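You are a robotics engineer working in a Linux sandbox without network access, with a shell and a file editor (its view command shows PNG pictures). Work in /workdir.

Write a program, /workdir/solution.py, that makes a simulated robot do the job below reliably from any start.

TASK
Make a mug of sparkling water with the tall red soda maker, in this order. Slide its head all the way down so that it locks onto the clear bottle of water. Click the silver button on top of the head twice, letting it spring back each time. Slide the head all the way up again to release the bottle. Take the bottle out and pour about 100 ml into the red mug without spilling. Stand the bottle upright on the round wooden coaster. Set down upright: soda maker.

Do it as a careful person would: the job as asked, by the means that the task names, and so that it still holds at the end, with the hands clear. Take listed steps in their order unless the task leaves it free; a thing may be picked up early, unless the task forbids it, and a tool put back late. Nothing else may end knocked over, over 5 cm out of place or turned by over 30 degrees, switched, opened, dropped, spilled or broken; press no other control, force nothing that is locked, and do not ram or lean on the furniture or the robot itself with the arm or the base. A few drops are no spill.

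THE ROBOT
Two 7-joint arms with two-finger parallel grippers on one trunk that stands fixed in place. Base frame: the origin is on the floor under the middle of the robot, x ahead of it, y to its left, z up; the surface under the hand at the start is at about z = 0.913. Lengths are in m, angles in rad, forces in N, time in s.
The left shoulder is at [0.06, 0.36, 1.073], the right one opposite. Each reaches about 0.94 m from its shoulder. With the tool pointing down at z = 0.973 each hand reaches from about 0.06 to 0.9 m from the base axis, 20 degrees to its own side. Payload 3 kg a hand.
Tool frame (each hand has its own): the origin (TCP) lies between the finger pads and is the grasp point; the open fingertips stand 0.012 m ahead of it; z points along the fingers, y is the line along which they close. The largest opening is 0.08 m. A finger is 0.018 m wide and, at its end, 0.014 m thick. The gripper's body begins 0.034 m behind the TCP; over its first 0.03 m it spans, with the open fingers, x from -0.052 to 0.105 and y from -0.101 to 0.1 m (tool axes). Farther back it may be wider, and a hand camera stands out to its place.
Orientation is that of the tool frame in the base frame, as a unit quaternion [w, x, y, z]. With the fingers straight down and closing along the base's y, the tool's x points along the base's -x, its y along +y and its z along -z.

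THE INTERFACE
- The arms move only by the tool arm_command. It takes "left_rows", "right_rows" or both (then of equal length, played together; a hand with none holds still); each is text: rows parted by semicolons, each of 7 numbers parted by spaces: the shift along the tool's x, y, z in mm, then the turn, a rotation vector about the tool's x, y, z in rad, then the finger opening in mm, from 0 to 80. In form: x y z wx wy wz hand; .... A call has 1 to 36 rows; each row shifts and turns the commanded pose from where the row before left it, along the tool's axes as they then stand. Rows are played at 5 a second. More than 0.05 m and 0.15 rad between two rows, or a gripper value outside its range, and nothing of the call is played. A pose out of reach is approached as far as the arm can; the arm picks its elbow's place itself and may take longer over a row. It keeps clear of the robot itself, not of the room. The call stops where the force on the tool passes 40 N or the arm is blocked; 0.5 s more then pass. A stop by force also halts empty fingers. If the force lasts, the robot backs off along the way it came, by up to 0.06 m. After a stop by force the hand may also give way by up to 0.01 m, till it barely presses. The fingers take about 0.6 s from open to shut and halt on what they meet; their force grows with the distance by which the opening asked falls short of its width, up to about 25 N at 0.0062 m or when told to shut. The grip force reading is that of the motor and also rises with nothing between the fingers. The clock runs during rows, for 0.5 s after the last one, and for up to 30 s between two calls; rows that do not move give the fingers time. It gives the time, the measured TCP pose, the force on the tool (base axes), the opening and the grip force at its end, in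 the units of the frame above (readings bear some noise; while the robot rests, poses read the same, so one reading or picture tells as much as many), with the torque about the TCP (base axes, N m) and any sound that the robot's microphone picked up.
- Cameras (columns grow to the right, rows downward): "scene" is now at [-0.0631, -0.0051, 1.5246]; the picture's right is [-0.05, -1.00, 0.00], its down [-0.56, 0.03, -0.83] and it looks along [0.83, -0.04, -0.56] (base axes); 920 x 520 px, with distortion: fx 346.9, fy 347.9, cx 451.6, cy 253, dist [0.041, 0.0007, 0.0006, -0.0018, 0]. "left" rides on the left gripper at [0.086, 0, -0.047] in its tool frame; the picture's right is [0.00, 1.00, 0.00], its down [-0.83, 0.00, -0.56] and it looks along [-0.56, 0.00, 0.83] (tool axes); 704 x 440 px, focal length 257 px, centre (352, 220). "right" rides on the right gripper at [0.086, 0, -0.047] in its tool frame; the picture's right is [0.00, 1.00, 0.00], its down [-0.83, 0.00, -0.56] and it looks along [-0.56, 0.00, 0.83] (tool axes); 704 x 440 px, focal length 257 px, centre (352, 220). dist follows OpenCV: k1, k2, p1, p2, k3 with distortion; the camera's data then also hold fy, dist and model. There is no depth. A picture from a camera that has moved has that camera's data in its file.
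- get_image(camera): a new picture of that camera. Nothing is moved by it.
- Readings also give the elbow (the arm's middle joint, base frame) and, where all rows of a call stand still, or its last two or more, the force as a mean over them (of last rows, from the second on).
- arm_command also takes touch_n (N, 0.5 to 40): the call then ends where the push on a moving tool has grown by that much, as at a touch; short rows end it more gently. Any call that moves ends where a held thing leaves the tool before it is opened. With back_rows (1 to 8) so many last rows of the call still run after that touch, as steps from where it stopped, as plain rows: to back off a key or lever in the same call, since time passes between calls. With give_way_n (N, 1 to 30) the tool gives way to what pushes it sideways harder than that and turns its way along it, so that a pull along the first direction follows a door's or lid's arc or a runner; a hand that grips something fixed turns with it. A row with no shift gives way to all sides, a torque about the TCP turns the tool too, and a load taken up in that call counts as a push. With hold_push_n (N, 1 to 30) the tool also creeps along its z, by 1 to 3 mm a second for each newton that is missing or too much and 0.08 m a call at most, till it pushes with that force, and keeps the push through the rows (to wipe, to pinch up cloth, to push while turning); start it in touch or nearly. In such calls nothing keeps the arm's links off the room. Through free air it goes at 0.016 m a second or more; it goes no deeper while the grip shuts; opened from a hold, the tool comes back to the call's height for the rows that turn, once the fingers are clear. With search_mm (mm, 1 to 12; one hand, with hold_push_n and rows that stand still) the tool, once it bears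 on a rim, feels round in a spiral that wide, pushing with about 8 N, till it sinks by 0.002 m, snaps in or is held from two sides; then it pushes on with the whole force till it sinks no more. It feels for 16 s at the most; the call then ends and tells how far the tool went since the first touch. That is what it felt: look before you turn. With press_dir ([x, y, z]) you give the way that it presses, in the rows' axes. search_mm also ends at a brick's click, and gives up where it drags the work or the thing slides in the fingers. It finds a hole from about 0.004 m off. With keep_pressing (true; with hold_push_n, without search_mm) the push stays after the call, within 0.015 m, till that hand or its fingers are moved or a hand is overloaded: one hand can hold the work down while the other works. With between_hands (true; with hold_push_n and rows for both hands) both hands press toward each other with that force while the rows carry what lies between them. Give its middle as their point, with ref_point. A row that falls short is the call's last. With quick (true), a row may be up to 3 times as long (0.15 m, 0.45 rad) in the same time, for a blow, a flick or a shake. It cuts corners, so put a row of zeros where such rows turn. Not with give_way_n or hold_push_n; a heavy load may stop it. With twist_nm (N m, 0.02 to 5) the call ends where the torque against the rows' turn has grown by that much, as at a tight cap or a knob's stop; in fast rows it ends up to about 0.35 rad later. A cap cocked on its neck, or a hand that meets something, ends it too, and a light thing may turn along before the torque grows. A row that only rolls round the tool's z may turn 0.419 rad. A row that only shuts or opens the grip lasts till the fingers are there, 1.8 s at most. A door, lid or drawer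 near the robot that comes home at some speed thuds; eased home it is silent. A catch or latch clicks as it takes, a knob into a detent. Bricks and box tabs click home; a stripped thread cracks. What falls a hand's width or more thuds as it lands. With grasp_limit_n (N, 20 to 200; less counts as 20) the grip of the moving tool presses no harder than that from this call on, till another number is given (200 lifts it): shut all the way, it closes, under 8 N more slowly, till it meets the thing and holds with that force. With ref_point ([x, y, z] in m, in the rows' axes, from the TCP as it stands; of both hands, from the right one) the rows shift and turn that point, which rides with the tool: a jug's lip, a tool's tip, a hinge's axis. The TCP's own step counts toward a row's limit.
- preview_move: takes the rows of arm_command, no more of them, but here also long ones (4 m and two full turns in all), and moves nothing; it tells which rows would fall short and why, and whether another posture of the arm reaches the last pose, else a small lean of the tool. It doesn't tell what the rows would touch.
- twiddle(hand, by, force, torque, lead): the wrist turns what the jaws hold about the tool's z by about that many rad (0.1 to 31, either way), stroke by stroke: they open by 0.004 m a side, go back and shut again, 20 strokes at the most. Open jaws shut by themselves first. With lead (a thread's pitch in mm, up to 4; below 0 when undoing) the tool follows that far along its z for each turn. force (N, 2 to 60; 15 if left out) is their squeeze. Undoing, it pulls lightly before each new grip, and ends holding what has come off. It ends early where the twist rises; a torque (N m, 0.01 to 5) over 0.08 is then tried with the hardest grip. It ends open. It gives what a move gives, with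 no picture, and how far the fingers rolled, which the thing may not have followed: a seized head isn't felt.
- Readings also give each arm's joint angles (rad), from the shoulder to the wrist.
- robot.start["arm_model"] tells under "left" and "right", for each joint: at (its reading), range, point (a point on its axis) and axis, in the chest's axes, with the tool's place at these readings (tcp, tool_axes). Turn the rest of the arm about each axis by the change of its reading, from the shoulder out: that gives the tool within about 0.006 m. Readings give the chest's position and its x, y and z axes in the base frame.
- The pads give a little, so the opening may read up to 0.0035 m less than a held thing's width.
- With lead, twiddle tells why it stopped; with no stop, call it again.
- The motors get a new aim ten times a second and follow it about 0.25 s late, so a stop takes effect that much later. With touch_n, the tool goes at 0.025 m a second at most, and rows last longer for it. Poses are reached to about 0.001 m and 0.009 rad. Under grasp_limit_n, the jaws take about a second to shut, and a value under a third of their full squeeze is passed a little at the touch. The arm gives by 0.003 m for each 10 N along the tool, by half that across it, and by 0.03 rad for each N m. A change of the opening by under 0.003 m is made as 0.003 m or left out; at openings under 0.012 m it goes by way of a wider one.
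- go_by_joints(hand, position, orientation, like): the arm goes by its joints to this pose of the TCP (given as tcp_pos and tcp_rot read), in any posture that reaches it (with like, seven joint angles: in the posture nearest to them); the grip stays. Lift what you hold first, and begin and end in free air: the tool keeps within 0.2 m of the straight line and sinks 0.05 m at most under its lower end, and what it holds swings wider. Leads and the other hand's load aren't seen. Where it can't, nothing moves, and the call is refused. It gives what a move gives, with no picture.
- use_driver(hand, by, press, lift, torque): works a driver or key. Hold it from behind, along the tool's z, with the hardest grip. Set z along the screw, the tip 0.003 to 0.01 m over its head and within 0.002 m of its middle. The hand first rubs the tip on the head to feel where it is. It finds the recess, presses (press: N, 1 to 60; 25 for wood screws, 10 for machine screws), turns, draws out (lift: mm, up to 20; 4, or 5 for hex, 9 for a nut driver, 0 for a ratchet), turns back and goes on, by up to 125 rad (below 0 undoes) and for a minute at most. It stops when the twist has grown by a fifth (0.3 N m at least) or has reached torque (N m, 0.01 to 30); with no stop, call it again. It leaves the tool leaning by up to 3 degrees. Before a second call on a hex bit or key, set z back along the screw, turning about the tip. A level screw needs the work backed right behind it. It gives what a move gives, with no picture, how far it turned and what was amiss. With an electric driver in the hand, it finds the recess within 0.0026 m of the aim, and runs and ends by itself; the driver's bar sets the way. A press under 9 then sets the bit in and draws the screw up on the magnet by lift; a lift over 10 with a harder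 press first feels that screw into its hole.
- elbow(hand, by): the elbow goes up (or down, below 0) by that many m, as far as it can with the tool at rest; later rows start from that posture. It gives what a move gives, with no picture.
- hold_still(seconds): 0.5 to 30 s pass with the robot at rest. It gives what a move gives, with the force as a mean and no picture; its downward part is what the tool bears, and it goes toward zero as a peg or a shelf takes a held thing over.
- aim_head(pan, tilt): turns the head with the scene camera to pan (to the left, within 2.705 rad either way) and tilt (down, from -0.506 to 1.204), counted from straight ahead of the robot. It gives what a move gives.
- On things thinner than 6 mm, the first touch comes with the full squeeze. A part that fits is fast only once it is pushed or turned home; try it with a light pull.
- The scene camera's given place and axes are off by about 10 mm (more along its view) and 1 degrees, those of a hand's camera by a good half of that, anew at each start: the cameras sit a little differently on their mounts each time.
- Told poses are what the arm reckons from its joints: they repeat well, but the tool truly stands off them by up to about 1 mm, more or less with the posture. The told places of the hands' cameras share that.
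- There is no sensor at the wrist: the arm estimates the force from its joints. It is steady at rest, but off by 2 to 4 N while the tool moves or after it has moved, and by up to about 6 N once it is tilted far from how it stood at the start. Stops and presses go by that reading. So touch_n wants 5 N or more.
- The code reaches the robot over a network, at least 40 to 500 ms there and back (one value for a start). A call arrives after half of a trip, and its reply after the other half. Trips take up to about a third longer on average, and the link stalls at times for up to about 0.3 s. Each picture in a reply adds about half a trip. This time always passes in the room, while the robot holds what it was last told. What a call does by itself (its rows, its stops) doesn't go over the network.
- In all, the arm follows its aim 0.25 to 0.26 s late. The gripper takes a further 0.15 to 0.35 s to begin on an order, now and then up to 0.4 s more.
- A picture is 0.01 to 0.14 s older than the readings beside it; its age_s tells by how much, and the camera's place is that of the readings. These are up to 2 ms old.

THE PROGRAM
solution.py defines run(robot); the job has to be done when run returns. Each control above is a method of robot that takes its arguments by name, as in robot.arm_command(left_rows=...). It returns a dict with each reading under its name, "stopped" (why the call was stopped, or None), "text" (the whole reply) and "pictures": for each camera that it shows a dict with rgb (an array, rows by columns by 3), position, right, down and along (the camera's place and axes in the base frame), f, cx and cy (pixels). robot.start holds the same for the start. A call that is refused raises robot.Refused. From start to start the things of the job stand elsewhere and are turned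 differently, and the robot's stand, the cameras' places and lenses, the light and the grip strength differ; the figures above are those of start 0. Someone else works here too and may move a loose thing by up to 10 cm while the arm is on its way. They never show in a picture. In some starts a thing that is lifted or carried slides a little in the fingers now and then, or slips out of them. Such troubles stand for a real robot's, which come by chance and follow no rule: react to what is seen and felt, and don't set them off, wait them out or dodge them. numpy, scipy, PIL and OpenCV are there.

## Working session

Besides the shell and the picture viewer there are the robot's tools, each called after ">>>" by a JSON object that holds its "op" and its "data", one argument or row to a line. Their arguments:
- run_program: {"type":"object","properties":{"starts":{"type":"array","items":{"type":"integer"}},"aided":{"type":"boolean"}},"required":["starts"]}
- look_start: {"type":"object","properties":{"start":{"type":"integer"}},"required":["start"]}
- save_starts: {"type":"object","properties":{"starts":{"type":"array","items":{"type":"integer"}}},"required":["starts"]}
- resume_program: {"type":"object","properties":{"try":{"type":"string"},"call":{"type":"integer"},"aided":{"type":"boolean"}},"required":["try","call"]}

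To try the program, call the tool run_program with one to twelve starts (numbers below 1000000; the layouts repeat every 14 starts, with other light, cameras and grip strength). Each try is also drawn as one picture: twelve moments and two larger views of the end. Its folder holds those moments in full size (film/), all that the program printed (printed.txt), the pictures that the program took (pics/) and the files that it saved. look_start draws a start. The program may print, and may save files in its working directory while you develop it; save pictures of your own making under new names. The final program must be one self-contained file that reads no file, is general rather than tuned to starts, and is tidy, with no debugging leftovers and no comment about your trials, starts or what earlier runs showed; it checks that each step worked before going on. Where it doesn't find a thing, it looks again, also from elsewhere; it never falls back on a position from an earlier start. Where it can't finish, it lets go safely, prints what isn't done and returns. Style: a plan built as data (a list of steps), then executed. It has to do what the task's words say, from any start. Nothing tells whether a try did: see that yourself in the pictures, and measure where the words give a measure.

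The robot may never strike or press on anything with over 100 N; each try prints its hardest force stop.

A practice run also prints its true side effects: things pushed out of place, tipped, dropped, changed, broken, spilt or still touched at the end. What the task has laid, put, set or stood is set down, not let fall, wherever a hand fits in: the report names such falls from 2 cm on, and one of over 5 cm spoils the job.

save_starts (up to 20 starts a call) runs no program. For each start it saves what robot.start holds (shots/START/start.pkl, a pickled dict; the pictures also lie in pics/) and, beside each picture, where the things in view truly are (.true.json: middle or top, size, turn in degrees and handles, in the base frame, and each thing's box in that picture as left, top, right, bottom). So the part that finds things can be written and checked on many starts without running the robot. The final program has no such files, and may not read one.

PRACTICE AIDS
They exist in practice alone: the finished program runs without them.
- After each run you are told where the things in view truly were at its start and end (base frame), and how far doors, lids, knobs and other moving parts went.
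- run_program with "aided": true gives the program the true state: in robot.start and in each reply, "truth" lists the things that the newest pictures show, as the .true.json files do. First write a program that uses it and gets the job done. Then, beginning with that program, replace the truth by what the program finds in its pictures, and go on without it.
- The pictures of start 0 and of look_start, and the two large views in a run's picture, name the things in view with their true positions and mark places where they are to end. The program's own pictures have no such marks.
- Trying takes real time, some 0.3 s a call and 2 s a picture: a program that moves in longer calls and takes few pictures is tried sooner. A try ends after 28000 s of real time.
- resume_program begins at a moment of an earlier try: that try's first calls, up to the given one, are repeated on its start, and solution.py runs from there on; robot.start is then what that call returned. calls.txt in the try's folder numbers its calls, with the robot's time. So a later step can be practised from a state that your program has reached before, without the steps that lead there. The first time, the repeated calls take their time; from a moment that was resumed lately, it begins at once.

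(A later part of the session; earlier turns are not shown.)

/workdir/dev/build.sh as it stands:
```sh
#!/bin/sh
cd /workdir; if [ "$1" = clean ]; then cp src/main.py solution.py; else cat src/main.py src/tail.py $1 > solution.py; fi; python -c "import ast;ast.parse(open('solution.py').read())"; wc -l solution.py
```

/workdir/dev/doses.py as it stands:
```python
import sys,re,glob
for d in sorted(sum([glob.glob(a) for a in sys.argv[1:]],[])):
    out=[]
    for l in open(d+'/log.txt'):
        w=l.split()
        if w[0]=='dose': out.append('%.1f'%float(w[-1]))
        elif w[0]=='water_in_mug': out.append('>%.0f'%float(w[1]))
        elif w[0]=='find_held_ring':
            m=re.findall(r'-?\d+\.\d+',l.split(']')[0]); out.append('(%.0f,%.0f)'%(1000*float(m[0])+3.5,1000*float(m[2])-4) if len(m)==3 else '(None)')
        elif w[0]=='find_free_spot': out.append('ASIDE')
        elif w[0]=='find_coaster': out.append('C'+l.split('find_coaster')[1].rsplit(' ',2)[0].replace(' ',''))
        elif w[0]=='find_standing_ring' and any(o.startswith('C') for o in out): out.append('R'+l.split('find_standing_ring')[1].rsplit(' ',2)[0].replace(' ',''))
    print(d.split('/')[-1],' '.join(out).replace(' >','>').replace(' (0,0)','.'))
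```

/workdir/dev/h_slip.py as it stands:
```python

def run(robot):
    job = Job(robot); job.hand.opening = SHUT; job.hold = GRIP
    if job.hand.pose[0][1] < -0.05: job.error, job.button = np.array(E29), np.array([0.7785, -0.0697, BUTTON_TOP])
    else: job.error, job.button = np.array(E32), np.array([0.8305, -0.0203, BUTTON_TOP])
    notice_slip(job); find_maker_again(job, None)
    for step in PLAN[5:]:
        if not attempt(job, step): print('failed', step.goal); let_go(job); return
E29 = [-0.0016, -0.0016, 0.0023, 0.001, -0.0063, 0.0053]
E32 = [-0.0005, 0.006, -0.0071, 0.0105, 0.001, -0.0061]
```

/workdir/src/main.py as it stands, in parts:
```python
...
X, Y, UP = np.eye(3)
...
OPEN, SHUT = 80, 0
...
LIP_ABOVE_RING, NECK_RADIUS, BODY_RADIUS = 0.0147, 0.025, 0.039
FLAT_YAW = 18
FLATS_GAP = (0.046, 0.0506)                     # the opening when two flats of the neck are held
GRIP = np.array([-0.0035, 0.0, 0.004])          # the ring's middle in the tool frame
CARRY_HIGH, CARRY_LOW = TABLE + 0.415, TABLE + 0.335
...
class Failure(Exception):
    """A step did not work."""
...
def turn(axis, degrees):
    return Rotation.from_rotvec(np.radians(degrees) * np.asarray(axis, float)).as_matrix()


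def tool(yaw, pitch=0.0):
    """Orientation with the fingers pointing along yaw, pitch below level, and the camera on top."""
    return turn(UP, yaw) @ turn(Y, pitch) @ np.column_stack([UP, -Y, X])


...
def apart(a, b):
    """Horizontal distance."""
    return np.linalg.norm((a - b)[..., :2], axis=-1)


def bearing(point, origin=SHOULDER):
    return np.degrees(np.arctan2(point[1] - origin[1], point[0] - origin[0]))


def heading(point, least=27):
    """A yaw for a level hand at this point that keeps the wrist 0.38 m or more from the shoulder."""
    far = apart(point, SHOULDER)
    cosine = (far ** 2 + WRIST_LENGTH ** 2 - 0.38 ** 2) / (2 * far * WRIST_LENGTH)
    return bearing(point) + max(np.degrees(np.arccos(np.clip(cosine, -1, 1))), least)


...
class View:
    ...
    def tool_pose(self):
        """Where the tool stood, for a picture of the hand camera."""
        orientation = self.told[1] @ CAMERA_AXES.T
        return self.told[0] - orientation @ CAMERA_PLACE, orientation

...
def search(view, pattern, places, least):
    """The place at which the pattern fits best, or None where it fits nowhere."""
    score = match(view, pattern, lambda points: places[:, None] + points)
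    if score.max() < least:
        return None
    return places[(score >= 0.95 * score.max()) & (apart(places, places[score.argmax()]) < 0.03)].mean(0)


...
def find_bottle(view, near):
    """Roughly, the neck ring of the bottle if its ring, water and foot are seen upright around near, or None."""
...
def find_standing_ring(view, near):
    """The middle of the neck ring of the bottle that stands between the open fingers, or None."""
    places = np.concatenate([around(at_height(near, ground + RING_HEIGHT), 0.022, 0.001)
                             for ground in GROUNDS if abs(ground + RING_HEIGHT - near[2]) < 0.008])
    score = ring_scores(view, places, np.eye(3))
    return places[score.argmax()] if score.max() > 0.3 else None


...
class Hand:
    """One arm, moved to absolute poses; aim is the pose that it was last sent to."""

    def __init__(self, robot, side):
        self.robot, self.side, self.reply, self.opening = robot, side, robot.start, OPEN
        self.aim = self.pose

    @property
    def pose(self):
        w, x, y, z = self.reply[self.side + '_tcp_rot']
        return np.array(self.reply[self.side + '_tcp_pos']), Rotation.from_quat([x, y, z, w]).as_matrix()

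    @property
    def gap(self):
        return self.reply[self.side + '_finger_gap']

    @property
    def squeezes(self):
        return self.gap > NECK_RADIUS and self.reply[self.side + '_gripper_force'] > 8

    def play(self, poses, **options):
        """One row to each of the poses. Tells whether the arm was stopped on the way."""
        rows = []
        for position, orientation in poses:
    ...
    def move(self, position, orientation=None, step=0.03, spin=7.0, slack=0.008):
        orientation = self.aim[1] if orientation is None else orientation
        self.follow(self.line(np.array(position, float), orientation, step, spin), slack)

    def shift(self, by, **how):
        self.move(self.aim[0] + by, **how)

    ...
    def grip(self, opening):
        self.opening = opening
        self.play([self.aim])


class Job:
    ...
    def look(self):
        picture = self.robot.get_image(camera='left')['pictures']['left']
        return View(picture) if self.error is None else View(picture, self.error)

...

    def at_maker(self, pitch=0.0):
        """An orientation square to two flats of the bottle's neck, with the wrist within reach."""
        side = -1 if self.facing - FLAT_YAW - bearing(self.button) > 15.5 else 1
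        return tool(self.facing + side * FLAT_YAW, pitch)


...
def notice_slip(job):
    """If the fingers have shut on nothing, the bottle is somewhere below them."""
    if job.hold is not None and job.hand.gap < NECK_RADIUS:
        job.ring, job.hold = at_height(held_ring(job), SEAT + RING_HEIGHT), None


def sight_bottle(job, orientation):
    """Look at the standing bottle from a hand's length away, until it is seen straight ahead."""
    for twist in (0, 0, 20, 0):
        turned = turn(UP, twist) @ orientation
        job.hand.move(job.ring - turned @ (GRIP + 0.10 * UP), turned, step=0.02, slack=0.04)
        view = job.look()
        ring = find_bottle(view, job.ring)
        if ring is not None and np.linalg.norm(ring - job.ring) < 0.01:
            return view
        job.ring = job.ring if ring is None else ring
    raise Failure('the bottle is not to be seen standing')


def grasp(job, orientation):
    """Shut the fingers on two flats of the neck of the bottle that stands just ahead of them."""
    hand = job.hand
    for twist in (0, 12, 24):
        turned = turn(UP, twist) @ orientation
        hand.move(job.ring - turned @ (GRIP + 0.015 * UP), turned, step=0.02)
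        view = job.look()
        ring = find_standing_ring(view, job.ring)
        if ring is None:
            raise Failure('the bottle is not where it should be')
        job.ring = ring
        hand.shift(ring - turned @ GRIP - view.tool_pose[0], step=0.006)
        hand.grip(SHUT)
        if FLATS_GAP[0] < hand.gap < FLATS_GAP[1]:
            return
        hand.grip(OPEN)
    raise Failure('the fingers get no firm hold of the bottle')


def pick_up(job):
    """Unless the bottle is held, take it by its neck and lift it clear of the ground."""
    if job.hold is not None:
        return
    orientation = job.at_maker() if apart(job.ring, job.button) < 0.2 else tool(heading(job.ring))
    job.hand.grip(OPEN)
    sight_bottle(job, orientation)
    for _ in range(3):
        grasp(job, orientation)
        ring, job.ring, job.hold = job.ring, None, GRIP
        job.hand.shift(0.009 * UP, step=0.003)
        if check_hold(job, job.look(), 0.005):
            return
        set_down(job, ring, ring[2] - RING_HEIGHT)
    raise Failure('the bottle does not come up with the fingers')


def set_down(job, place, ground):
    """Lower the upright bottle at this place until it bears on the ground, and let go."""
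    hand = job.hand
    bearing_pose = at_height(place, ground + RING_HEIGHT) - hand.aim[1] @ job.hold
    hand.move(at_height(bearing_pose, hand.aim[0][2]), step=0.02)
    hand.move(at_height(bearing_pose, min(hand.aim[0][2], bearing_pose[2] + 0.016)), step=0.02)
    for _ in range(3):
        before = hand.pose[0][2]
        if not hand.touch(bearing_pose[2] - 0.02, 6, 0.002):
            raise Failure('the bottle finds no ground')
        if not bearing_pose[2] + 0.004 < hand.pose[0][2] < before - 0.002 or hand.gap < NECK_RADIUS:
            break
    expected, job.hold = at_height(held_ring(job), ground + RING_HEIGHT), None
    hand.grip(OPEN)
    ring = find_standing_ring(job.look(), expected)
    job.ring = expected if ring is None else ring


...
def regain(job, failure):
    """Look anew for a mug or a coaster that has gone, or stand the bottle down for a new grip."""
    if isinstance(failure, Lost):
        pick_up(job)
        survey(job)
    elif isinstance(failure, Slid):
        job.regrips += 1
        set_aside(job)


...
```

>>> {"op": "resume_program", "data": {
  "try": "020_start29",
  "call": 60
}}

```text
start 29: the program crashed; ended at 126 s after 29 calls; force stops 0; side effects: none; picture: runs/023_start29/film.png
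truly, at the start (base frame, m): soda maker head middle [0.786, -0.07, 1.266], slid to 0.0 (shut 0.0, open 0.083); soda maker button middle [0.78, -0.07, 1.297], slid to -0.0 (shut 0.0, open 0.004); soda maker bottle middle [0.78, -0.07, 1.043], turned -90.0 degrees; mug middle [0.295, -0.211, 0.961], turned -58.0 degrees; coaster middle [0.412, 0.222, 0.916], turned 157.0 degrees
truly, at the end (base frame, m): soda maker head middle [0.785, -0.07, 1.266], slid to 0.0001 (shut 0.0, open 0.083); soda maker button middle [0.779, -0.07, 1.297], slid to -0.0 (shut 0.0, open 0.004); soda maker bottle middle [0.657, -0.068, 1.023], turned -129.0 degrees; mug middle [0.295, -0.211, 0.961], turned -58.0 degrees; coaster middle [0.412, 0.222, 0.916], turned 157.0 degrees; press glass middle [0.56, 0.06, 0.956], turned -90.0 degrees; water pitcher middle [0.564, -0.187, 0.998], turned -110.0 degrees; orange half middle [0.55, 0.17, 0.931], turned -90.0 degrees; orange half middle [0.56, 0.26, 0.931], turned -90.0 degrees
truly, parts that move: soda maker head slides from 0 (shut) to 83 (open) mm: 0 at the start, 0 to 0.1 on the way, 0.1 at the end; soda maker button slides from 0 (shut) to 4 (open) mm: -0 at the start, -0 to -0 on the way, -0 at the end; citrus press lever turns from -75 (shut) to 0 (open) degrees: -75 at the start, -75 to -75 on the way, -75 at the end; coffee mill crank turns from 0 (shut) to 360 (open) degrees: -0 at the start, -0 to -0 on the way, -0 at the end
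Trouble with "take the bottle out": the arm was stopped: stopped in row 7 (left hand): the held thing left the tool; the commanded pose is now the measured one.
Trouble with "pour about 100 ml into the mug": the bottle has slid in the fingers.
Traceback (most recent call last):
  File "solution.py", line 1009, in run
    if not attempt(job, step): print('failed', step.goal); let_go(job); return
           ~~~~~~~^^^^^^^^^^^
  File "solution.py", line 957, in attempt
    step.recover(job, failure)
    ~~~~~~~~~~~~^^^^^^^^^^^^^^
  File "solution.py", line 930, in regain
    set_aside(job)
    ~~~~~~~~~^^^^^
  File "solution.py", line 770, in set_aside
    set_down(job, spot, TABLE)
    ~~~~~~~~^^^^^^^^^^^^^^^^^^
  File "solution.py", line 741, in set_down
    bearing_pose = at_height(place, ground + RING_HEIGHT) - hand.aim[1] @ job.hold
                                                            ~~~~~~~~~~~~^~~~~~~~~~
ValueError: matmul: Input operand 1 does not have enough dimensions (has 0, gufunc core with signature (n?,k),(k,m?)->(n?,m?) requires 1)
```

>>> {"op": "resume_program", "data": {
  "try": "020_start32",
  "call": 52
}}

```text
start 32: the program ran to its end; ended at 277 s after 149 calls; force stops 0; side effects: none; picture: runs/024_start32/film.png
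truly, at the start (base frame, m): soda maker head middle [0.836, -0.02, 1.266], slid to 0.0 (shut 0.0, open 0.083); soda maker button middle [0.83, -0.02, 1.297], slid to -0.0 (shut 0.0, open 0.004); soda maker bottle middle [0.83, -0.02, 1.043], turned -90.0 degrees; mug middle [0.34, -0.337, 0.961], turned -67.0 degrees; coaster middle [0.363, 0.103, 0.916], turned -95.0 degrees
truly, at the end (base frame, m): soda maker head middle [0.836, -0.02, 1.266], slid to 0.0004 (shut 0.0, open 0.083); soda maker button middle [0.83, -0.02, 1.297], slid to -0.0 (shut 0.0, open 0.004); soda maker bottle middle [0.368, 0.104, 1.029], turned -118.0 degrees; mug middle [0.34, -0.337, 0.961], turned -67.0 degrees; coaster middle [0.363, 0.103, 0.916], turned -95.0 degrees; citrus press lever middle [0.872, 0.21, 1.316], turned to -75.0 degrees (shut -75.0, open 0.0)
truly, parts that move: soda maker head slides from 0 (shut) to 83 (open) mm: 0 at the start, 0 to 83 on the way, 0.4 at the end; soda maker button slides from 0 (shut) to 4 (open) mm: -0 at the start, -0 to 3.5 on the way, -0 at the end; citrus press lever turns from -75 (shut) to 0 (open) degrees: -75 at the start, -75 to -75 on the way, -75 at the end; coffee mill crank turns from 0 (shut) to 360 (open) degrees: -0 at the start, -0 to -0 on the way, -0 at the end
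Trouble with "take the bottle out": the arm was stopped: stopped in row 2 (left hand): the arm was blocked (forearm on something outside); the commanded pose is now the measured one.
Trouble with "take the bottle out": the fingers get no firm hold of the bottle.
Trouble with "take the bottle out": the fingers get no firm hold of the bottle.
The mug holds about 103 ml.
```

```bash
cd /workdir/runs; sed -n 1,50p 023_start29/log.txt | cut -c1-150; echo; sed -n 1,75p 024_start32/log.txt | cut -c1-150
```

```text
89.7 find_maker_again>withdraw [0.5921, -0.1032, 1.1503] F [-1.0, -1.0, 4.0] 0.0 20.2 
91.5 find_maker_again>withdraw [0.5923, -0.1043, 1.3281] F [-2.0, -1.0, 2.0] 0.0 19.3 
93.0 find_maker_again>find_maker [0.4989, -0.0695, 1.4] F [-2.0, -1.0, 3.0] 0.0 19.9 
    find_button [0.7791, -0.0692, 1.301] 0.2s 
95.2 find_maker_again>find_maker>sight_maker [0.6535, -0.0691, 1.3356] F [-2.0, 0.0, 3.0] 0.0 19.4 
    find_button [0.778, -0.07, 1.301] 0.0s 
    find_facing 0.0 0.1s 
97.1 take_bottle [0.638, -0.0701, 1.2007] F [-2.0, -0.0, 4.0] 0.0801 0.2 
97.9 take_bottle>pick_up>grip [0.6378, -0.0701, 1.2011] F [-2.0, -0.0, 4.0] 0.0801 0.1 
99.3 take_bottle>pick_up>sight_bottle [0.6014, -0.0998, 1.1417] F [-0.0, -0.0, 4.0] 0.0801 0.1 
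    find_bottle [0.7384, -0.0621, 1.1383] 1.8s 
102.4 take_bottle>pick_up>sight_bottle [0.639, -0.0943, 1.1419] F [-2.0, -2.0, 3.0] 0.0801 0.0 
    find_bottle [0.7384, -0.0621, 1.1383] 1.5s 
105.7 take_bottle>pick_up>grasp [0.7202, -0.0679, 1.1418] F [-3.0, -1.0, 5.0] 0.0801 0.0 
    find_standing_ring [0.7364, -0.0631, 1.1383] 0.1s 
107.3 take_bottle>pick_up>grasp [0.7327, -0.065, 1.1417] F [-3.0, -1.0, 3.0] 0.0801 0.2 
109.0 take_bottle>pick_up>grasp>grip [0.733, -0.0648, 1.1419] F [-3.0, 1.0, 3.0] 0.05 25.3 
110.3 take_bottle>pick_up [0.7333, -0.0654, 1.1502] F [-2.0, -1.0, -3.0] 0.05 24.7 
    find_held_ring [-0.0035, 0.0, 0.004] 0.3s 
112.9 take_bottle [0.6387, -0.0699, 1.1513] F [-2.0, 0.0, 4.0] 0.0399 0.0 ['stopped in row 7 (left hand): the held thing left the tool; the comman']
113.7 take_bottle [0.6376, -0.07, 1.1516] F [-1.0, -0.0, 3.0] 0.0 19.5 
115.9 take_bottle>survey>carry [0.638, -0.0705, 1.3277] F [-2.0, -1.0, 2.0] 0.0 19.3 
116.8 take_bottle>survey>carry [0.6379, -0.0704, 1.3275] F [-2.0, -1.0, 3.0] 0.0 19.5 
121.8 pour>carry [0.3047, -0.0596, 1.3276] F [-1.0, -1.0, 5.0] 0.0 19.5 
123.0 pour>carry [0.3055, -0.0593, 1.2618] F [-2.0, -2.0, 6.0] 0.0 19.9 
    find_held_ring [-0.0035, 0.0, 0.004] 0.2s 
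    find_free_spot [0.35, 0.03, 0.913] 0.0s 
125.4 regain>set_aside>carry [0.3493, 0.03, 1.2621] F [-2.0, -1.0, 4.0] 0.0 19.3 
126.2 regain>set_aside>carry [0.3505, 0.0297, 1.2476] F [-2.0, 0.0, 5.0] 0.0 19.6 

77.9 find_maker_again>withdraw [0.6288, -0.0532, 1.1511] F [0.0, 1.0, -0.0] 0.0 19.2 
79.7 find_maker_again>withdraw [0.6295, -0.0528, 1.3275] F [-1.0, 0.0, -1.0] 0.0 19.1 
80.8 find_maker_again>find_maker [0.551, -0.0209, 1.4006] F [-2.0, -1.0, -0.0] 0.0 19.5 
    find_button [0.8338, -0.02, 1.301] 0.3s 
83.0 find_maker_again>find_maker>sight_maker [0.7087, -0.02, 1.3353] F [-1.0, -1.0, -0.0] 0.0 19.6 
    find_button [0.8311, -0.0203, 1.301] 0.0s 
    find_facing 0.0 0.1s 
84.9 take_bottle [0.6915, -0.0204, 1.2011] F [0.0, 1.0, -2.0] 0.0801 0.0 
85.7 take_bottle>pick_up>grip [0.6916, -0.0203, 1.2011] F [-0.0, 1.0, -1.0] 0.0801 0.2 
87.2 take_bottle>pick_up>sight_bottle [0.6391, -0.0509, 1.1418] F [-1.0, 0.0, 0.0] 0.0801 0.0 
    find_bottle [0.7895, -0.0107, 1.1383] 1.7s 
90.3 take_bottle>pick_up>sight_bottle [0.6912, -0.0425, 1.1418] F [-2.0, 0.0, 0.0] 0.0801 0.0 
    find_bottle [0.7855, -0.0127, 1.1383] 1.4s 
93.4 take_bottle>pick_up>grasp [0.772, -0.0165, 1.142] F [-2.0, 0.0, -1.0] 0.0801 0.1 
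    find_standing_ring [0.7855, -0.0117, 1.1383] 0.1s 
94.6 take_bottle>pick_up>grasp [0.7814, -0.013, 1.1412] F [-1.0, 0.0, 0.0] 0.0801 0.0 
96.2 take_bottle>pick_up>grasp>grip [0.7814, -0.0132, 1.1412] F [-1.0, 1.0, 0.0] 0.0524 27.6 
97.4 take_bottle>pick_up>grasp>grip [0.7814, -0.0132, 1.1412] F [-1.0, 1.0, 0.0] 0.0801 0.1 
98.5 take_bottle>pick_up>grasp [0.7693, -0.0217, 1.1422] F [0.0, -0.0, -1.0] 0.0801 0.1 
    find_standing_ring [0.7845, -0.0117, 1.1383] 0.1s 
99.8 take_bottle>pick_up>grasp [0.7814, -0.0131, 1.1414] F [-2.0, -0.0, -0.0] 0.0801 0.1 
101.5 take_bottle>pick_up>grasp>grip [0.7814, -0.0134, 1.1413] F [-2.0, 0.0, -1.0] 0.0519 27.9 
102.6 take_bottle>pick_up>grasp>grip [0.7812, -0.013, 1.1414] F [-2.0, 1.0, -0.0] 0.0797 0.1 
103.9 take_bottle>pick_up>grasp [0.7713, -0.0247, 1.1433] F [-0.0, 1.0, 0.0] 0.0797 0.0 ['the left forearm leant on something, up to 12 N', 'stops so 
105.6 find_maker_again>withdraw [0.6885, -0.0981, 1.1438] F [-0.0, -1.0, 0.0] 0.0797 0.1 ['the left forearm leant on something, up to 5 N', 'stops so 
107.7 find_maker_again>withdraw [0.6892, -0.0965, 1.3273] F [-1.0, 1.0, -0.0] 0.0797 0.0 ['stops so far: 1']
110.3 find_maker_again>find_maker [0.5512, -0.0206, 1.4004] F [-1.0, 0.0, 1.0] 0.0797 0.0 ['stops so far: 1']
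    find_button [0.8334, -0.0203, 1.301] 0.2s 
113.1 find_maker_again>find_maker>sight_maker [0.7082, -0.0196, 1.3348] F [-1.0, -0.0, -1.0] 0.0 21.7 ['stops so far: 1']
    find_button [0.8312, -0.0206, 1.301] 0.0s 
    find_facing -0.25 0.0s 
115.0 take_bottle [0.6905, -0.0197, 1.2007] F [-1.0, -0.0, -0.0] 0.0801 0.0 ['stops so far: 1']
116.4 take_bottle>pick_up>grip [0.6908, -0.02, 1.1993] F [-1.0, 1.0, -1.0] 0.0801 0.0 ['stops so far: 1']
117.8 take_bottle>pick_up>sight_bottle [0.6852, -0.0432, 1.141] F [-2.0, 0.0, 0.0] 0.0801 0.1 ['stops so far: 1']
    find_bottle [0.7865, -0.0117, 1.1383] 1.6s 
121.0 take_bottle>pick_up>grasp [0.7653, -0.0181, 1.1409] F [-1.0, -0.0, -2.0] 0.0801 0.1 ['stops so far: 1']
    find_standing_ring [0.7845, -0.0127, 1.1383] 0.1s 
122.3 take_bottle>pick_up>grasp [0.7812, -0.0127, 1.1413] F [-1.0, -0.0, -1.0] 0.0801 0.1 ['stops so far: 1']
124.0 take_bottle>pick_up>grasp>grip [0.7814, -0.013, 1.1419] F [-1.0, -0.0, -1.0] 0.052 27.7 ['stops so far: 1']
125.3 take_bottle>pick_up>grasp>grip [0.7815, -0.0128, 1.1419] F [-1.0, 0.0, -1.0] 0.0801 0.2 ['stops so far: 1']
126.4 take_bottle>pick_up>grasp [0.7678, -0.0217, 1.1406] F [-0.0, 1.0, 1.0] 0.0801 0.0 ['stops so far: 1']
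    find_standing_ring [0.7845, -0.0117, 1.1383] 0.1s 
127.8 take_bottle>pick_up>grasp [0.7808, -0.0135, 1.1414] F [-1.0, 0.0, -1.0] 0.0801 0.0 ['stops so far: 1']
129.4 take_bottle>pick_up>grasp>grip [0.7808, -0.0138, 1.1415] F [-1.0, 0.0, -1.0] 0.0517 27.9 ['stops so far: 1']
130.6 take_bottle>pick_up>grasp>grip [0.7808, -0.0138, 1.1415] F [-1.0, 0.0, -1.0] 0.0797 0.2 ['stops so far: 1']
131.5 take_bottle>pick_up>grasp [0.7698, -0.0234, 1.1412] F [-1.0, 0.0, -0.0] 0.0797 0.0 ['stops so far: 1']
    find_standing_ring [0.7845, -0.0117, 1.1383] 0.1s 
132.9 take_bottle>pick_up>grasp [0.7815, -0.0142, 1.1419] F [-1.0, -1.0, -0.0] 0.0797 0.1 ['the left forearm leant on something, up to 7 N', 'stops so
134.5 take_bottle>pick_up>grasp>grip [0.7815, -0.0139, 1.1415] F [-0.0, -2.0, 3.0] 0.0507 28.2 ['the left forearm leant on something, up to 9 N', 'sto
135.7 take_bottle>pick_up>grasp>grip [0.7811, -0.0135, 1.141] F [-1.0, -0.0, 1.0] 0.0796 0.1 ['the left forearm leant on something, up to 7 N', 'stops
137.4 find_maker_again>withdraw [0.6996, -0.0869, 1.1405] F [0.0, 2.0, -1.0] 0.0796 0.1 ['the left forearm leant on something, up to 6 N', 'stops so f
139.4 find_maker_again>withdraw [0.6989, -0.0869, 1.326] F [0.0, 0.0, 1.0] 0.0796 0.0 ['stops so far: 1']
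141.2 find_maker_again>find_maker [0.5501, -0.0172, 1.3996] F [-2.0, 1.0, -0.0] 0.0796 0.1 ['stops so far: 1']
    find_button [0.8333, -0.0216, 1.301] 0.2s 
143.2 find_maker_again>find_maker>sight_maker [0.7083, -0.0203, 1.3332] F [-1.0, -0.0, 0.0] 0.0 14.1 ['stops so far: 1']
    find_button [0.831, -0.0205, 1.301] 0.0s 
    find_facing 0.25 0.1s 
145.1 take_bottle [0.6908, -0.0213, 1.1997] F [-2.0, 0.0, 0.0] 0.0801 0.0 ['stops so far: 1']
145.8 take_bottle>pick_up>grip [0.6912, -0.0213, 1.1991] F [-2.0, 0.0, 0.0] 0.0801 0.0 ['stops so far: 1']
147.2 take_bottle>pick_up>sight_bottle [0.6856, -0.0446, 1.1408] F [-2.0, 1.0, -0.0] 0.0801 0.2 ['stops so far: 1']
    find_bottle [0.7865, -0.0117, 1.1383] 1.6s 
150.4 take_bottle>pick_up>grasp [0.7661, -0.0174, 1.1401] F [-1.0, 1.0, -0.0] 0.0801 0.2 ['stops so far: 1']
    find_standing_ring [0.7845, -0.0127, 1.1383] 0.1s 
151.8 take_bottle>pick_up>grasp [0.7813, -0.0138, 1.1421] F [-2.0, 1.0, -0.0] 0.0801 0.0 ['stops so far: 1']
153.5 take_bottle>pick_up>grasp>grip [0.7809, -0.0131, 1.1421] F [-2.0, 1.0, 2.0] 0.0519 27.7 ['stops so far: 1']
154.6 take_bottle>pick_up>grasp>grip [0.7808, -0.0133, 1.1413] F [-1.0, 0.0, -0.0] 0.0799 0.0 ['stops so far: 1']
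155.6 take_bottle>pick_up>grasp [0.7676, -0.0218, 1.1409] F [-2.0, 1.0, -0.0] 0.0799 0.1 ['stops so far: 1']
    find_standing_ring [0.7845, -0.0127, 1.1383] 0.1s 
156.9 take_bottle>pick_up>grasp [0.7812, -0.0148, 1.1412] F [-2.0, 0.0, -0.0] 0.0799 0.2 ['stops so far: 1']
158.7 take_bottle>pick_up>grasp>grip [0.7814, -0.0143, 1.1414] F [-2.0, 0.0, -0.0] 0.0517 28.2 ['stops so far: 1']
159.9 take_bottle>pick_up>grasp>grip [0.7814, -0.0143, 1.1414] F [-2.0, -0.0, -0.0] 0.0797 0.1 ['stops so far: 1']
160.8 take_bottle>pick_up>grasp [0.7699, -0.0251, 1.1416] F [-1.0, 1.0, 0.0] 0.0797 0.1 ['the left forearm leant on something, up to 5 N', 'stops so f
    find_standing_ring [0.7845, -0.0117, 1.1383] 0.1s 
162.2 take_bottle>pick_up>grasp [0.7822, -0.0143, 1.1403] F [-2.0, 0.0, 0.0] 0.0797 0.0 ['the left forearm leant on something, up to 10 N', 'stops so 
164.0 take_bottle>pick_up>grasp>grip [0.782, -0.0141, 1.1401] F [-2.0, 1.0, 0.0] 0.0517 27.9 ['the left forearm leant on something, up to 9 N', 'stops
```

```bash
cd /workdir; grep -l "leant" runs/019*/log.txt runs/02[012]*/log.txt; python - <<'EOF'
import re
s=open('src/main.py').read()
def rep(a,b):
    global s
    assert s.count(a)==1,(s.count(a),a)
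    s=s.replace(a,b)
def repdef(name,b):
    global s
    m=re.search(r'^def %s\(.*?(?=\n\n\n)'%name,s,re.S|re.M); assert m,name
    s=s[:m.start()]+b.strip('\n')+s[m.end():]
rep("FLATS_GAP = (0.046, 0.0506)                     # the opening when two flats of the neck are held\n",
    "LEAST_GAP, FLATS_GAP, CORNERS_GAP = 0.046, 0.0507, 0.0526       # openings with the neck in the fingers\n")
rep('''    @property
    def squeezes(self):
        return self.gap > NECK_RADIUS and self.reply[self.side + '_gripper_force'] > 8
''','''    @property
    def empty(self):
        return self.gap < LEAST_GAP or 'left the tool' in self.reply['text']

    @property
    def squeezes(self):
        return not self.empty and self.reply[self.side + '_gripper_force'] > 8
''')
rep("job.hold is not None and job.hand.gap < NECK_RADIUS:","job.hold is not None and job.hand.empty:")
rep('"""If the fingers have shut on nothing, the bottle is somewhere below them."""','"""If the bottle has left the fingers, it is somewhere below them."""')
rep("or hand.gap < NECK_RADIUS:","or hand.empty:")
rep("elif isinstance(failure, Slid):","elif isinstance(failure, Slid) and job.hold is not None:")
repdef('grasp','''
def grasp(job, orientation, way):
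    """Shut the fingers on the bottle's neck, turning the bottle that way until they meet two of its flats."""
    hand = job.hand
    hand.move(job.ring - orientation @ (GRIP + 0.015 * UP), orientation, step=0.02)
    for _ in range(8):
        view = job.look()
        ring = find_standing_ring(view, job.ring)
        if ring is None:
            raise Failure('the bottle is not where it should be')
        job.ring = ring
        hand.shift(ring - orientation @ GRIP - view.tool_pose[0], step=0.006)
        hand.grip(SHUT)
        if hand.empty:
            break
        if hand.gap < FLATS_GAP:
            return
        off_flats = FLAT_YAW - np.degrees(np.arccos(min(hand.gap / CORNERS_GAP, 1)))
        turned = turn(UP, way * np.clip(off_flats, 3, 12)) @ orientation
        hand.shift((orientation - turned) @ GRIP, orientation=turned, spin=3.0)
        hand.grip(OPEN)
        hand.move(ring - orientation @ (GRIP + 0.015 * UP), orientation)
    hand.grip(OPEN)
    raise Failure('the fingers get no firm hold of the bottle')
''')
rep("""    orientation = job.at_maker() if apart(job.ring, job.button) < 0.2 else tool(heading(job.ring))
""","""    at_maker = apart(job.ring, job.button) < 0.2
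    orientation, way = (job.at_maker(), -job.side) if at_maker else (tool(heading(job.ring)), 1)
""")
rep("        grasp(job, orientation)\n","        grasp(job, orientation, way)\n")
rep('''    def at_maker(self, pitch=0.0):
        """An orientation square to two flats of the bottle's neck, with the wrist within reach."""
        side = -1 if self.facing - FLAT_YAW - bearing(self.button) > 15.5 else 1
        return tool(self.facing + side * FLAT_YAW, pitch)
''','''    @property
    def side(self):
        """Which way the hand is turned from the soda maker's facing, so that the wrist is within its range."""
        return -1 if self.facing - FLAT_YAW - bearing(self.button) > 15.5 else 1

    def at_maker(self, pitch=0.0):
        """An orientation square to two flats of the bottle's neck."""
        return tool(self.facing + self.side * FLAT_YAW, pitch)
''')
repdef('sight_bottle','''
def sight_bottle(job, orientation):
    """Look at the standing bottle from a hand's length away, until it is seen straight ahead."""
    for higher in (0, 0, 0.04, 0):
        job.hand.move(job.ring - orientation @ (GRIP + 0.10 * UP) + higher * UP, orientation, step=0.02, slack=0.04)
        view = job.look()
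        ring = find_bottle(view, job.ring)
        if ring is not None and np.linalg.norm(ring - job.ring) < 0.01:
            return view
        job.ring = job.ring if ring is None else ring
    raise Failure('the bottle is not to be seen standing')
''')
open('src/main.py','w').write(s)
EOF
dev/build.sh dev/h_slip.py; grep -E " 11[23]\.[0-9] s" runs/023_start29/calls.txt
```

```text
1025 solution.py
79 112.9 s arm_command
80 113.7 s arm_command
```

>>> {"op": "resume_program", "data": {
  "try": "023_start29",
  "call": 80
}}

```text
start 29: the program ran to its end; ended at 192 s after 46 calls; force stops 0; side effects: none; picture: runs/025_start29/film.png
truly, at the start (base frame, m): soda maker head middle [0.786, -0.07, 1.266], slid to 0.0 (shut 0.0, open 0.083); soda maker button middle [0.78, -0.07, 1.297], slid to -0.0 (shut 0.0, open 0.004); soda maker bottle middle [0.78, -0.07, 1.043], turned -90.0 degrees; mug middle [0.295, -0.211, 0.961], turned -58.0 degrees; coaster middle [0.412, 0.222, 0.916], turned 157.0 degrees
truly, at the end (base frame, m): soda maker head middle [0.785, -0.07, 1.266], slid to 0.0001 (shut 0.0, open 0.083); soda maker button middle [0.779, -0.07, 1.297], slid to -0.0 (shut 0.0, open 0.004); soda maker bottle middle [0.41, 0.218, 1.029], turned -86.0 degrees; mug middle [0.295, -0.211, 0.961], turned -58.0 degrees; coaster middle [0.412, 0.222, 0.916], turned 157.0 degrees; citrus press lever middle [0.822, 0.16, 1.316], turned to -75.0 degrees (shut -75.0, open 0.0)
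truly, parts that move: soda maker head slides from 0 (shut) to 83 (open) mm: 0 at the start, 0 to 0.1 on the way, 0.1 at the end; soda maker button slides from 0 (shut) to 4 (open) mm: -0 at the start, -0 to -0 on the way, -0 at the end; citrus press lever turns from -75 (shut) to 0 (open) degrees: -75 at the start, -75 to -75 on the way, -75 at the end; coffee mill crank turns from 0 (shut) to 360 (open) degrees: -0 at the start, -0 to -0 on the way, -0 at the end; waffle iron switch turns from 0 (shut) to 38 (open) degrees: 0 at the start, 0 to 0 on the way, 0 at the end
The mug holds about 99 ml.
```

>>> {"op": "resume_program", "data": {
  "try": "020_start32",
  "call": 52
}}

```text
start 32: the program ran to its end; ended at 210 s after 98 calls; force stops 0; side effects: none; picture: runs/026_start32/film.png
truly, at the start (base frame, m): soda maker head middle [0.836, -0.02, 1.266], slid to 0.0 (shut 0.0, open 0.083); soda maker button middle [0.83, -0.02, 1.297], slid to -0.0 (shut 0.0, open 0.004); soda maker bottle middle [0.83, -0.02, 1.043], turned -90.0 degrees; mug middle [0.34, -0.337, 0.961], turned -67.0 degrees; coaster middle [0.363, 0.103, 0.916], turned -95.0 degrees
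truly, at the end (base frame, m): soda maker head middle [0.836, -0.02, 1.266], slid to 0.0002 (shut 0.0, open 0.083); soda maker button middle [0.83, -0.02, 1.297], slid to -0.0 (shut 0.0, open 0.004); soda maker bottle middle [0.362, 0.103, 1.029], turned -119.0 degrees; mug middle [0.34, -0.337, 0.961], turned -67.0 degrees; coaster middle [0.363, 0.103, 0.916], turned -95.0 degrees; citrus press lever middle [0.872, 0.21, 1.316], turned to -75.0 degrees (shut -75.0, open 0.0)
truly, parts that move: soda maker head slides from 0 (shut) to 83 (open) mm: 0 at the start, 0 to 0.2 on the way, 0.2 at the end; soda maker button slides from 0 (shut) to 4 (open) mm: -0 at the start, -0 to -0 on the way, -0 at the end; citrus press lever turns from -75 (shut) to 0 (open) degrees: -75 at the start, -75 to -75 on the way, -75 at the end; coffee mill crank turns from 0 (shut) to 360 (open) degrees: -0 at the start, -0 to -0 on the way, -0 at the end
The mug holds about 103 ml.
```

```bash
cd /workdir/runs; sed -n 8,26p 025_start29/log.txt | cut -c1-170; echo; grep -E "grasp>grip|leant" 026_start32/log.txt | cut -c1-150; python ../dev/doses.py '025*' '026*'; cd ..; dev/build.sh
```

```text
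    follow_mug [0.2865, -0.1961, 1.008] 0.0s 
    find_held_ring [-0.0045, 0.0, 0.004] 0.2s 
130.3 pour>fill_mug [0.2712, -0.147, 1.1519] F [-1.0, 1.0, -0.0] 0.05 24.4 
    follow_mug [0.2863, -0.197, 1.0078] 0.0s 
    find_held_ring [-0.0045, 0.0, 0.004] 0.2s 
132.8 pour>fill_mug [0.2912, -0.1619, 1.093] F [-1.0, 0.0, 1.0] 0.05 24.6 
137.2 pour>fill_mug>dose [0.2913, -0.1622, 1.0928] F [-2.0, -1.0, 0.0] 0.05 25.4 
    dose None 0.0s 80.0
    follow_mug [0.2864, -0.1968, 1.008] 0.0s 
    water_in_mug 0.0 0.0s 
    find_held_ring [-0.0045, 0.0, 0.004] 0.2s 
138.6 pour>fill_mug [0.2913, -0.1627, 1.0935] F [-3.0, 0.0, -1.0] 0.05 24.2 
143.0 pour>fill_mug>dose [0.2913, -0.1631, 1.093] F [-1.0, -1.0, -0.0] 0.05 24.4 
    dose None 0.0s 82.0
    follow_mug [0.2862, -0.1966, 1.008] 0.0s 
    water_in_mug 0.0 0.0s 
    find_held_ring [-0.0045, 0.0, 0.004] 0.3s 
144.6 pour>fill_mug [0.2901, -0.1634, 1.0936] F [-2.0, -1.0, -1.0] 0.05 24.7 
149.0 pour>fill_mug>dose [0.2906, -0.1638, 1.0932] F [-2.0, -2.0, 0.0] 0.05 24.0 

95.9 take_bottle>pick_up>grasp>grip [0.7808, -0.0131, 1.1427] F [-1.0, 0.0, -1.0] 0.0517 28.1 
98.4 take_bottle>pick_up>grasp>grip [0.7811, -0.0123, 1.1428] F [-2.0, -0.0, -0.0] 0.0797 0.1 
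102.3 take_bottle>pick_up>grasp>grip [0.7803, -0.0127, 1.1424] F [-2.0, -0.0, -0.0] 0.0515 28.5 
104.8 take_bottle>pick_up>grasp>grip [0.7799, -0.0122, 1.1414] F [-1.0, 0.0, 0.0] 0.0796 0.1 
110.0 take_bottle>pick_up>grasp>grip [0.7808, -0.0097, 1.1419] F [-2.0, 1.0, -0.0] 0.0513 27.8 
112.2 take_bottle>pick_up>grasp>grip [0.7807, -0.0094, 1.142] F [-1.0, -0.0, 0.0] 0.0801 0.1 
116.2 take_bottle>pick_up>grasp>grip [0.7809, -0.0097, 1.1415] F [-2.0, -0.0, -0.0] 0.0503 28.8 
193.0 stand_on_coaster>pick_up>grasp>grip [0.3712, 0.1045, 1.1284] F [-2.0, 1.0, 1.0] 0.0502 28.0 
025_start29 (-1,0) (-1,0) (-1,0) 80.0>0 (-1,0) 82.0>0 (-1,0) 84.0>15 (-1,0) 86.0>71 (0,-1) 86.4>99 (-1,0) C[0.4114,0.2223,0.919] R[0.4107,0.219,1.1243] C[0.4123,0.2232,0.919]
026_start32 (0,0).. (-1,0) 80.0>0 (-3,1) 82.0>0 (-3,1) 84.0>0 (1,-1) 86.0>44. 87.9>103. C[0.3646,0.1033,0.919] R[0.3734,0.1063,1.1243] C[0.3644,0.1029,0.919] R[0.3744,0.1063,1.1243] (-1,0) R[0.3626,0.1017,1.1243] C[0.3645,0.1031,0.919]
1015 solution.py
```

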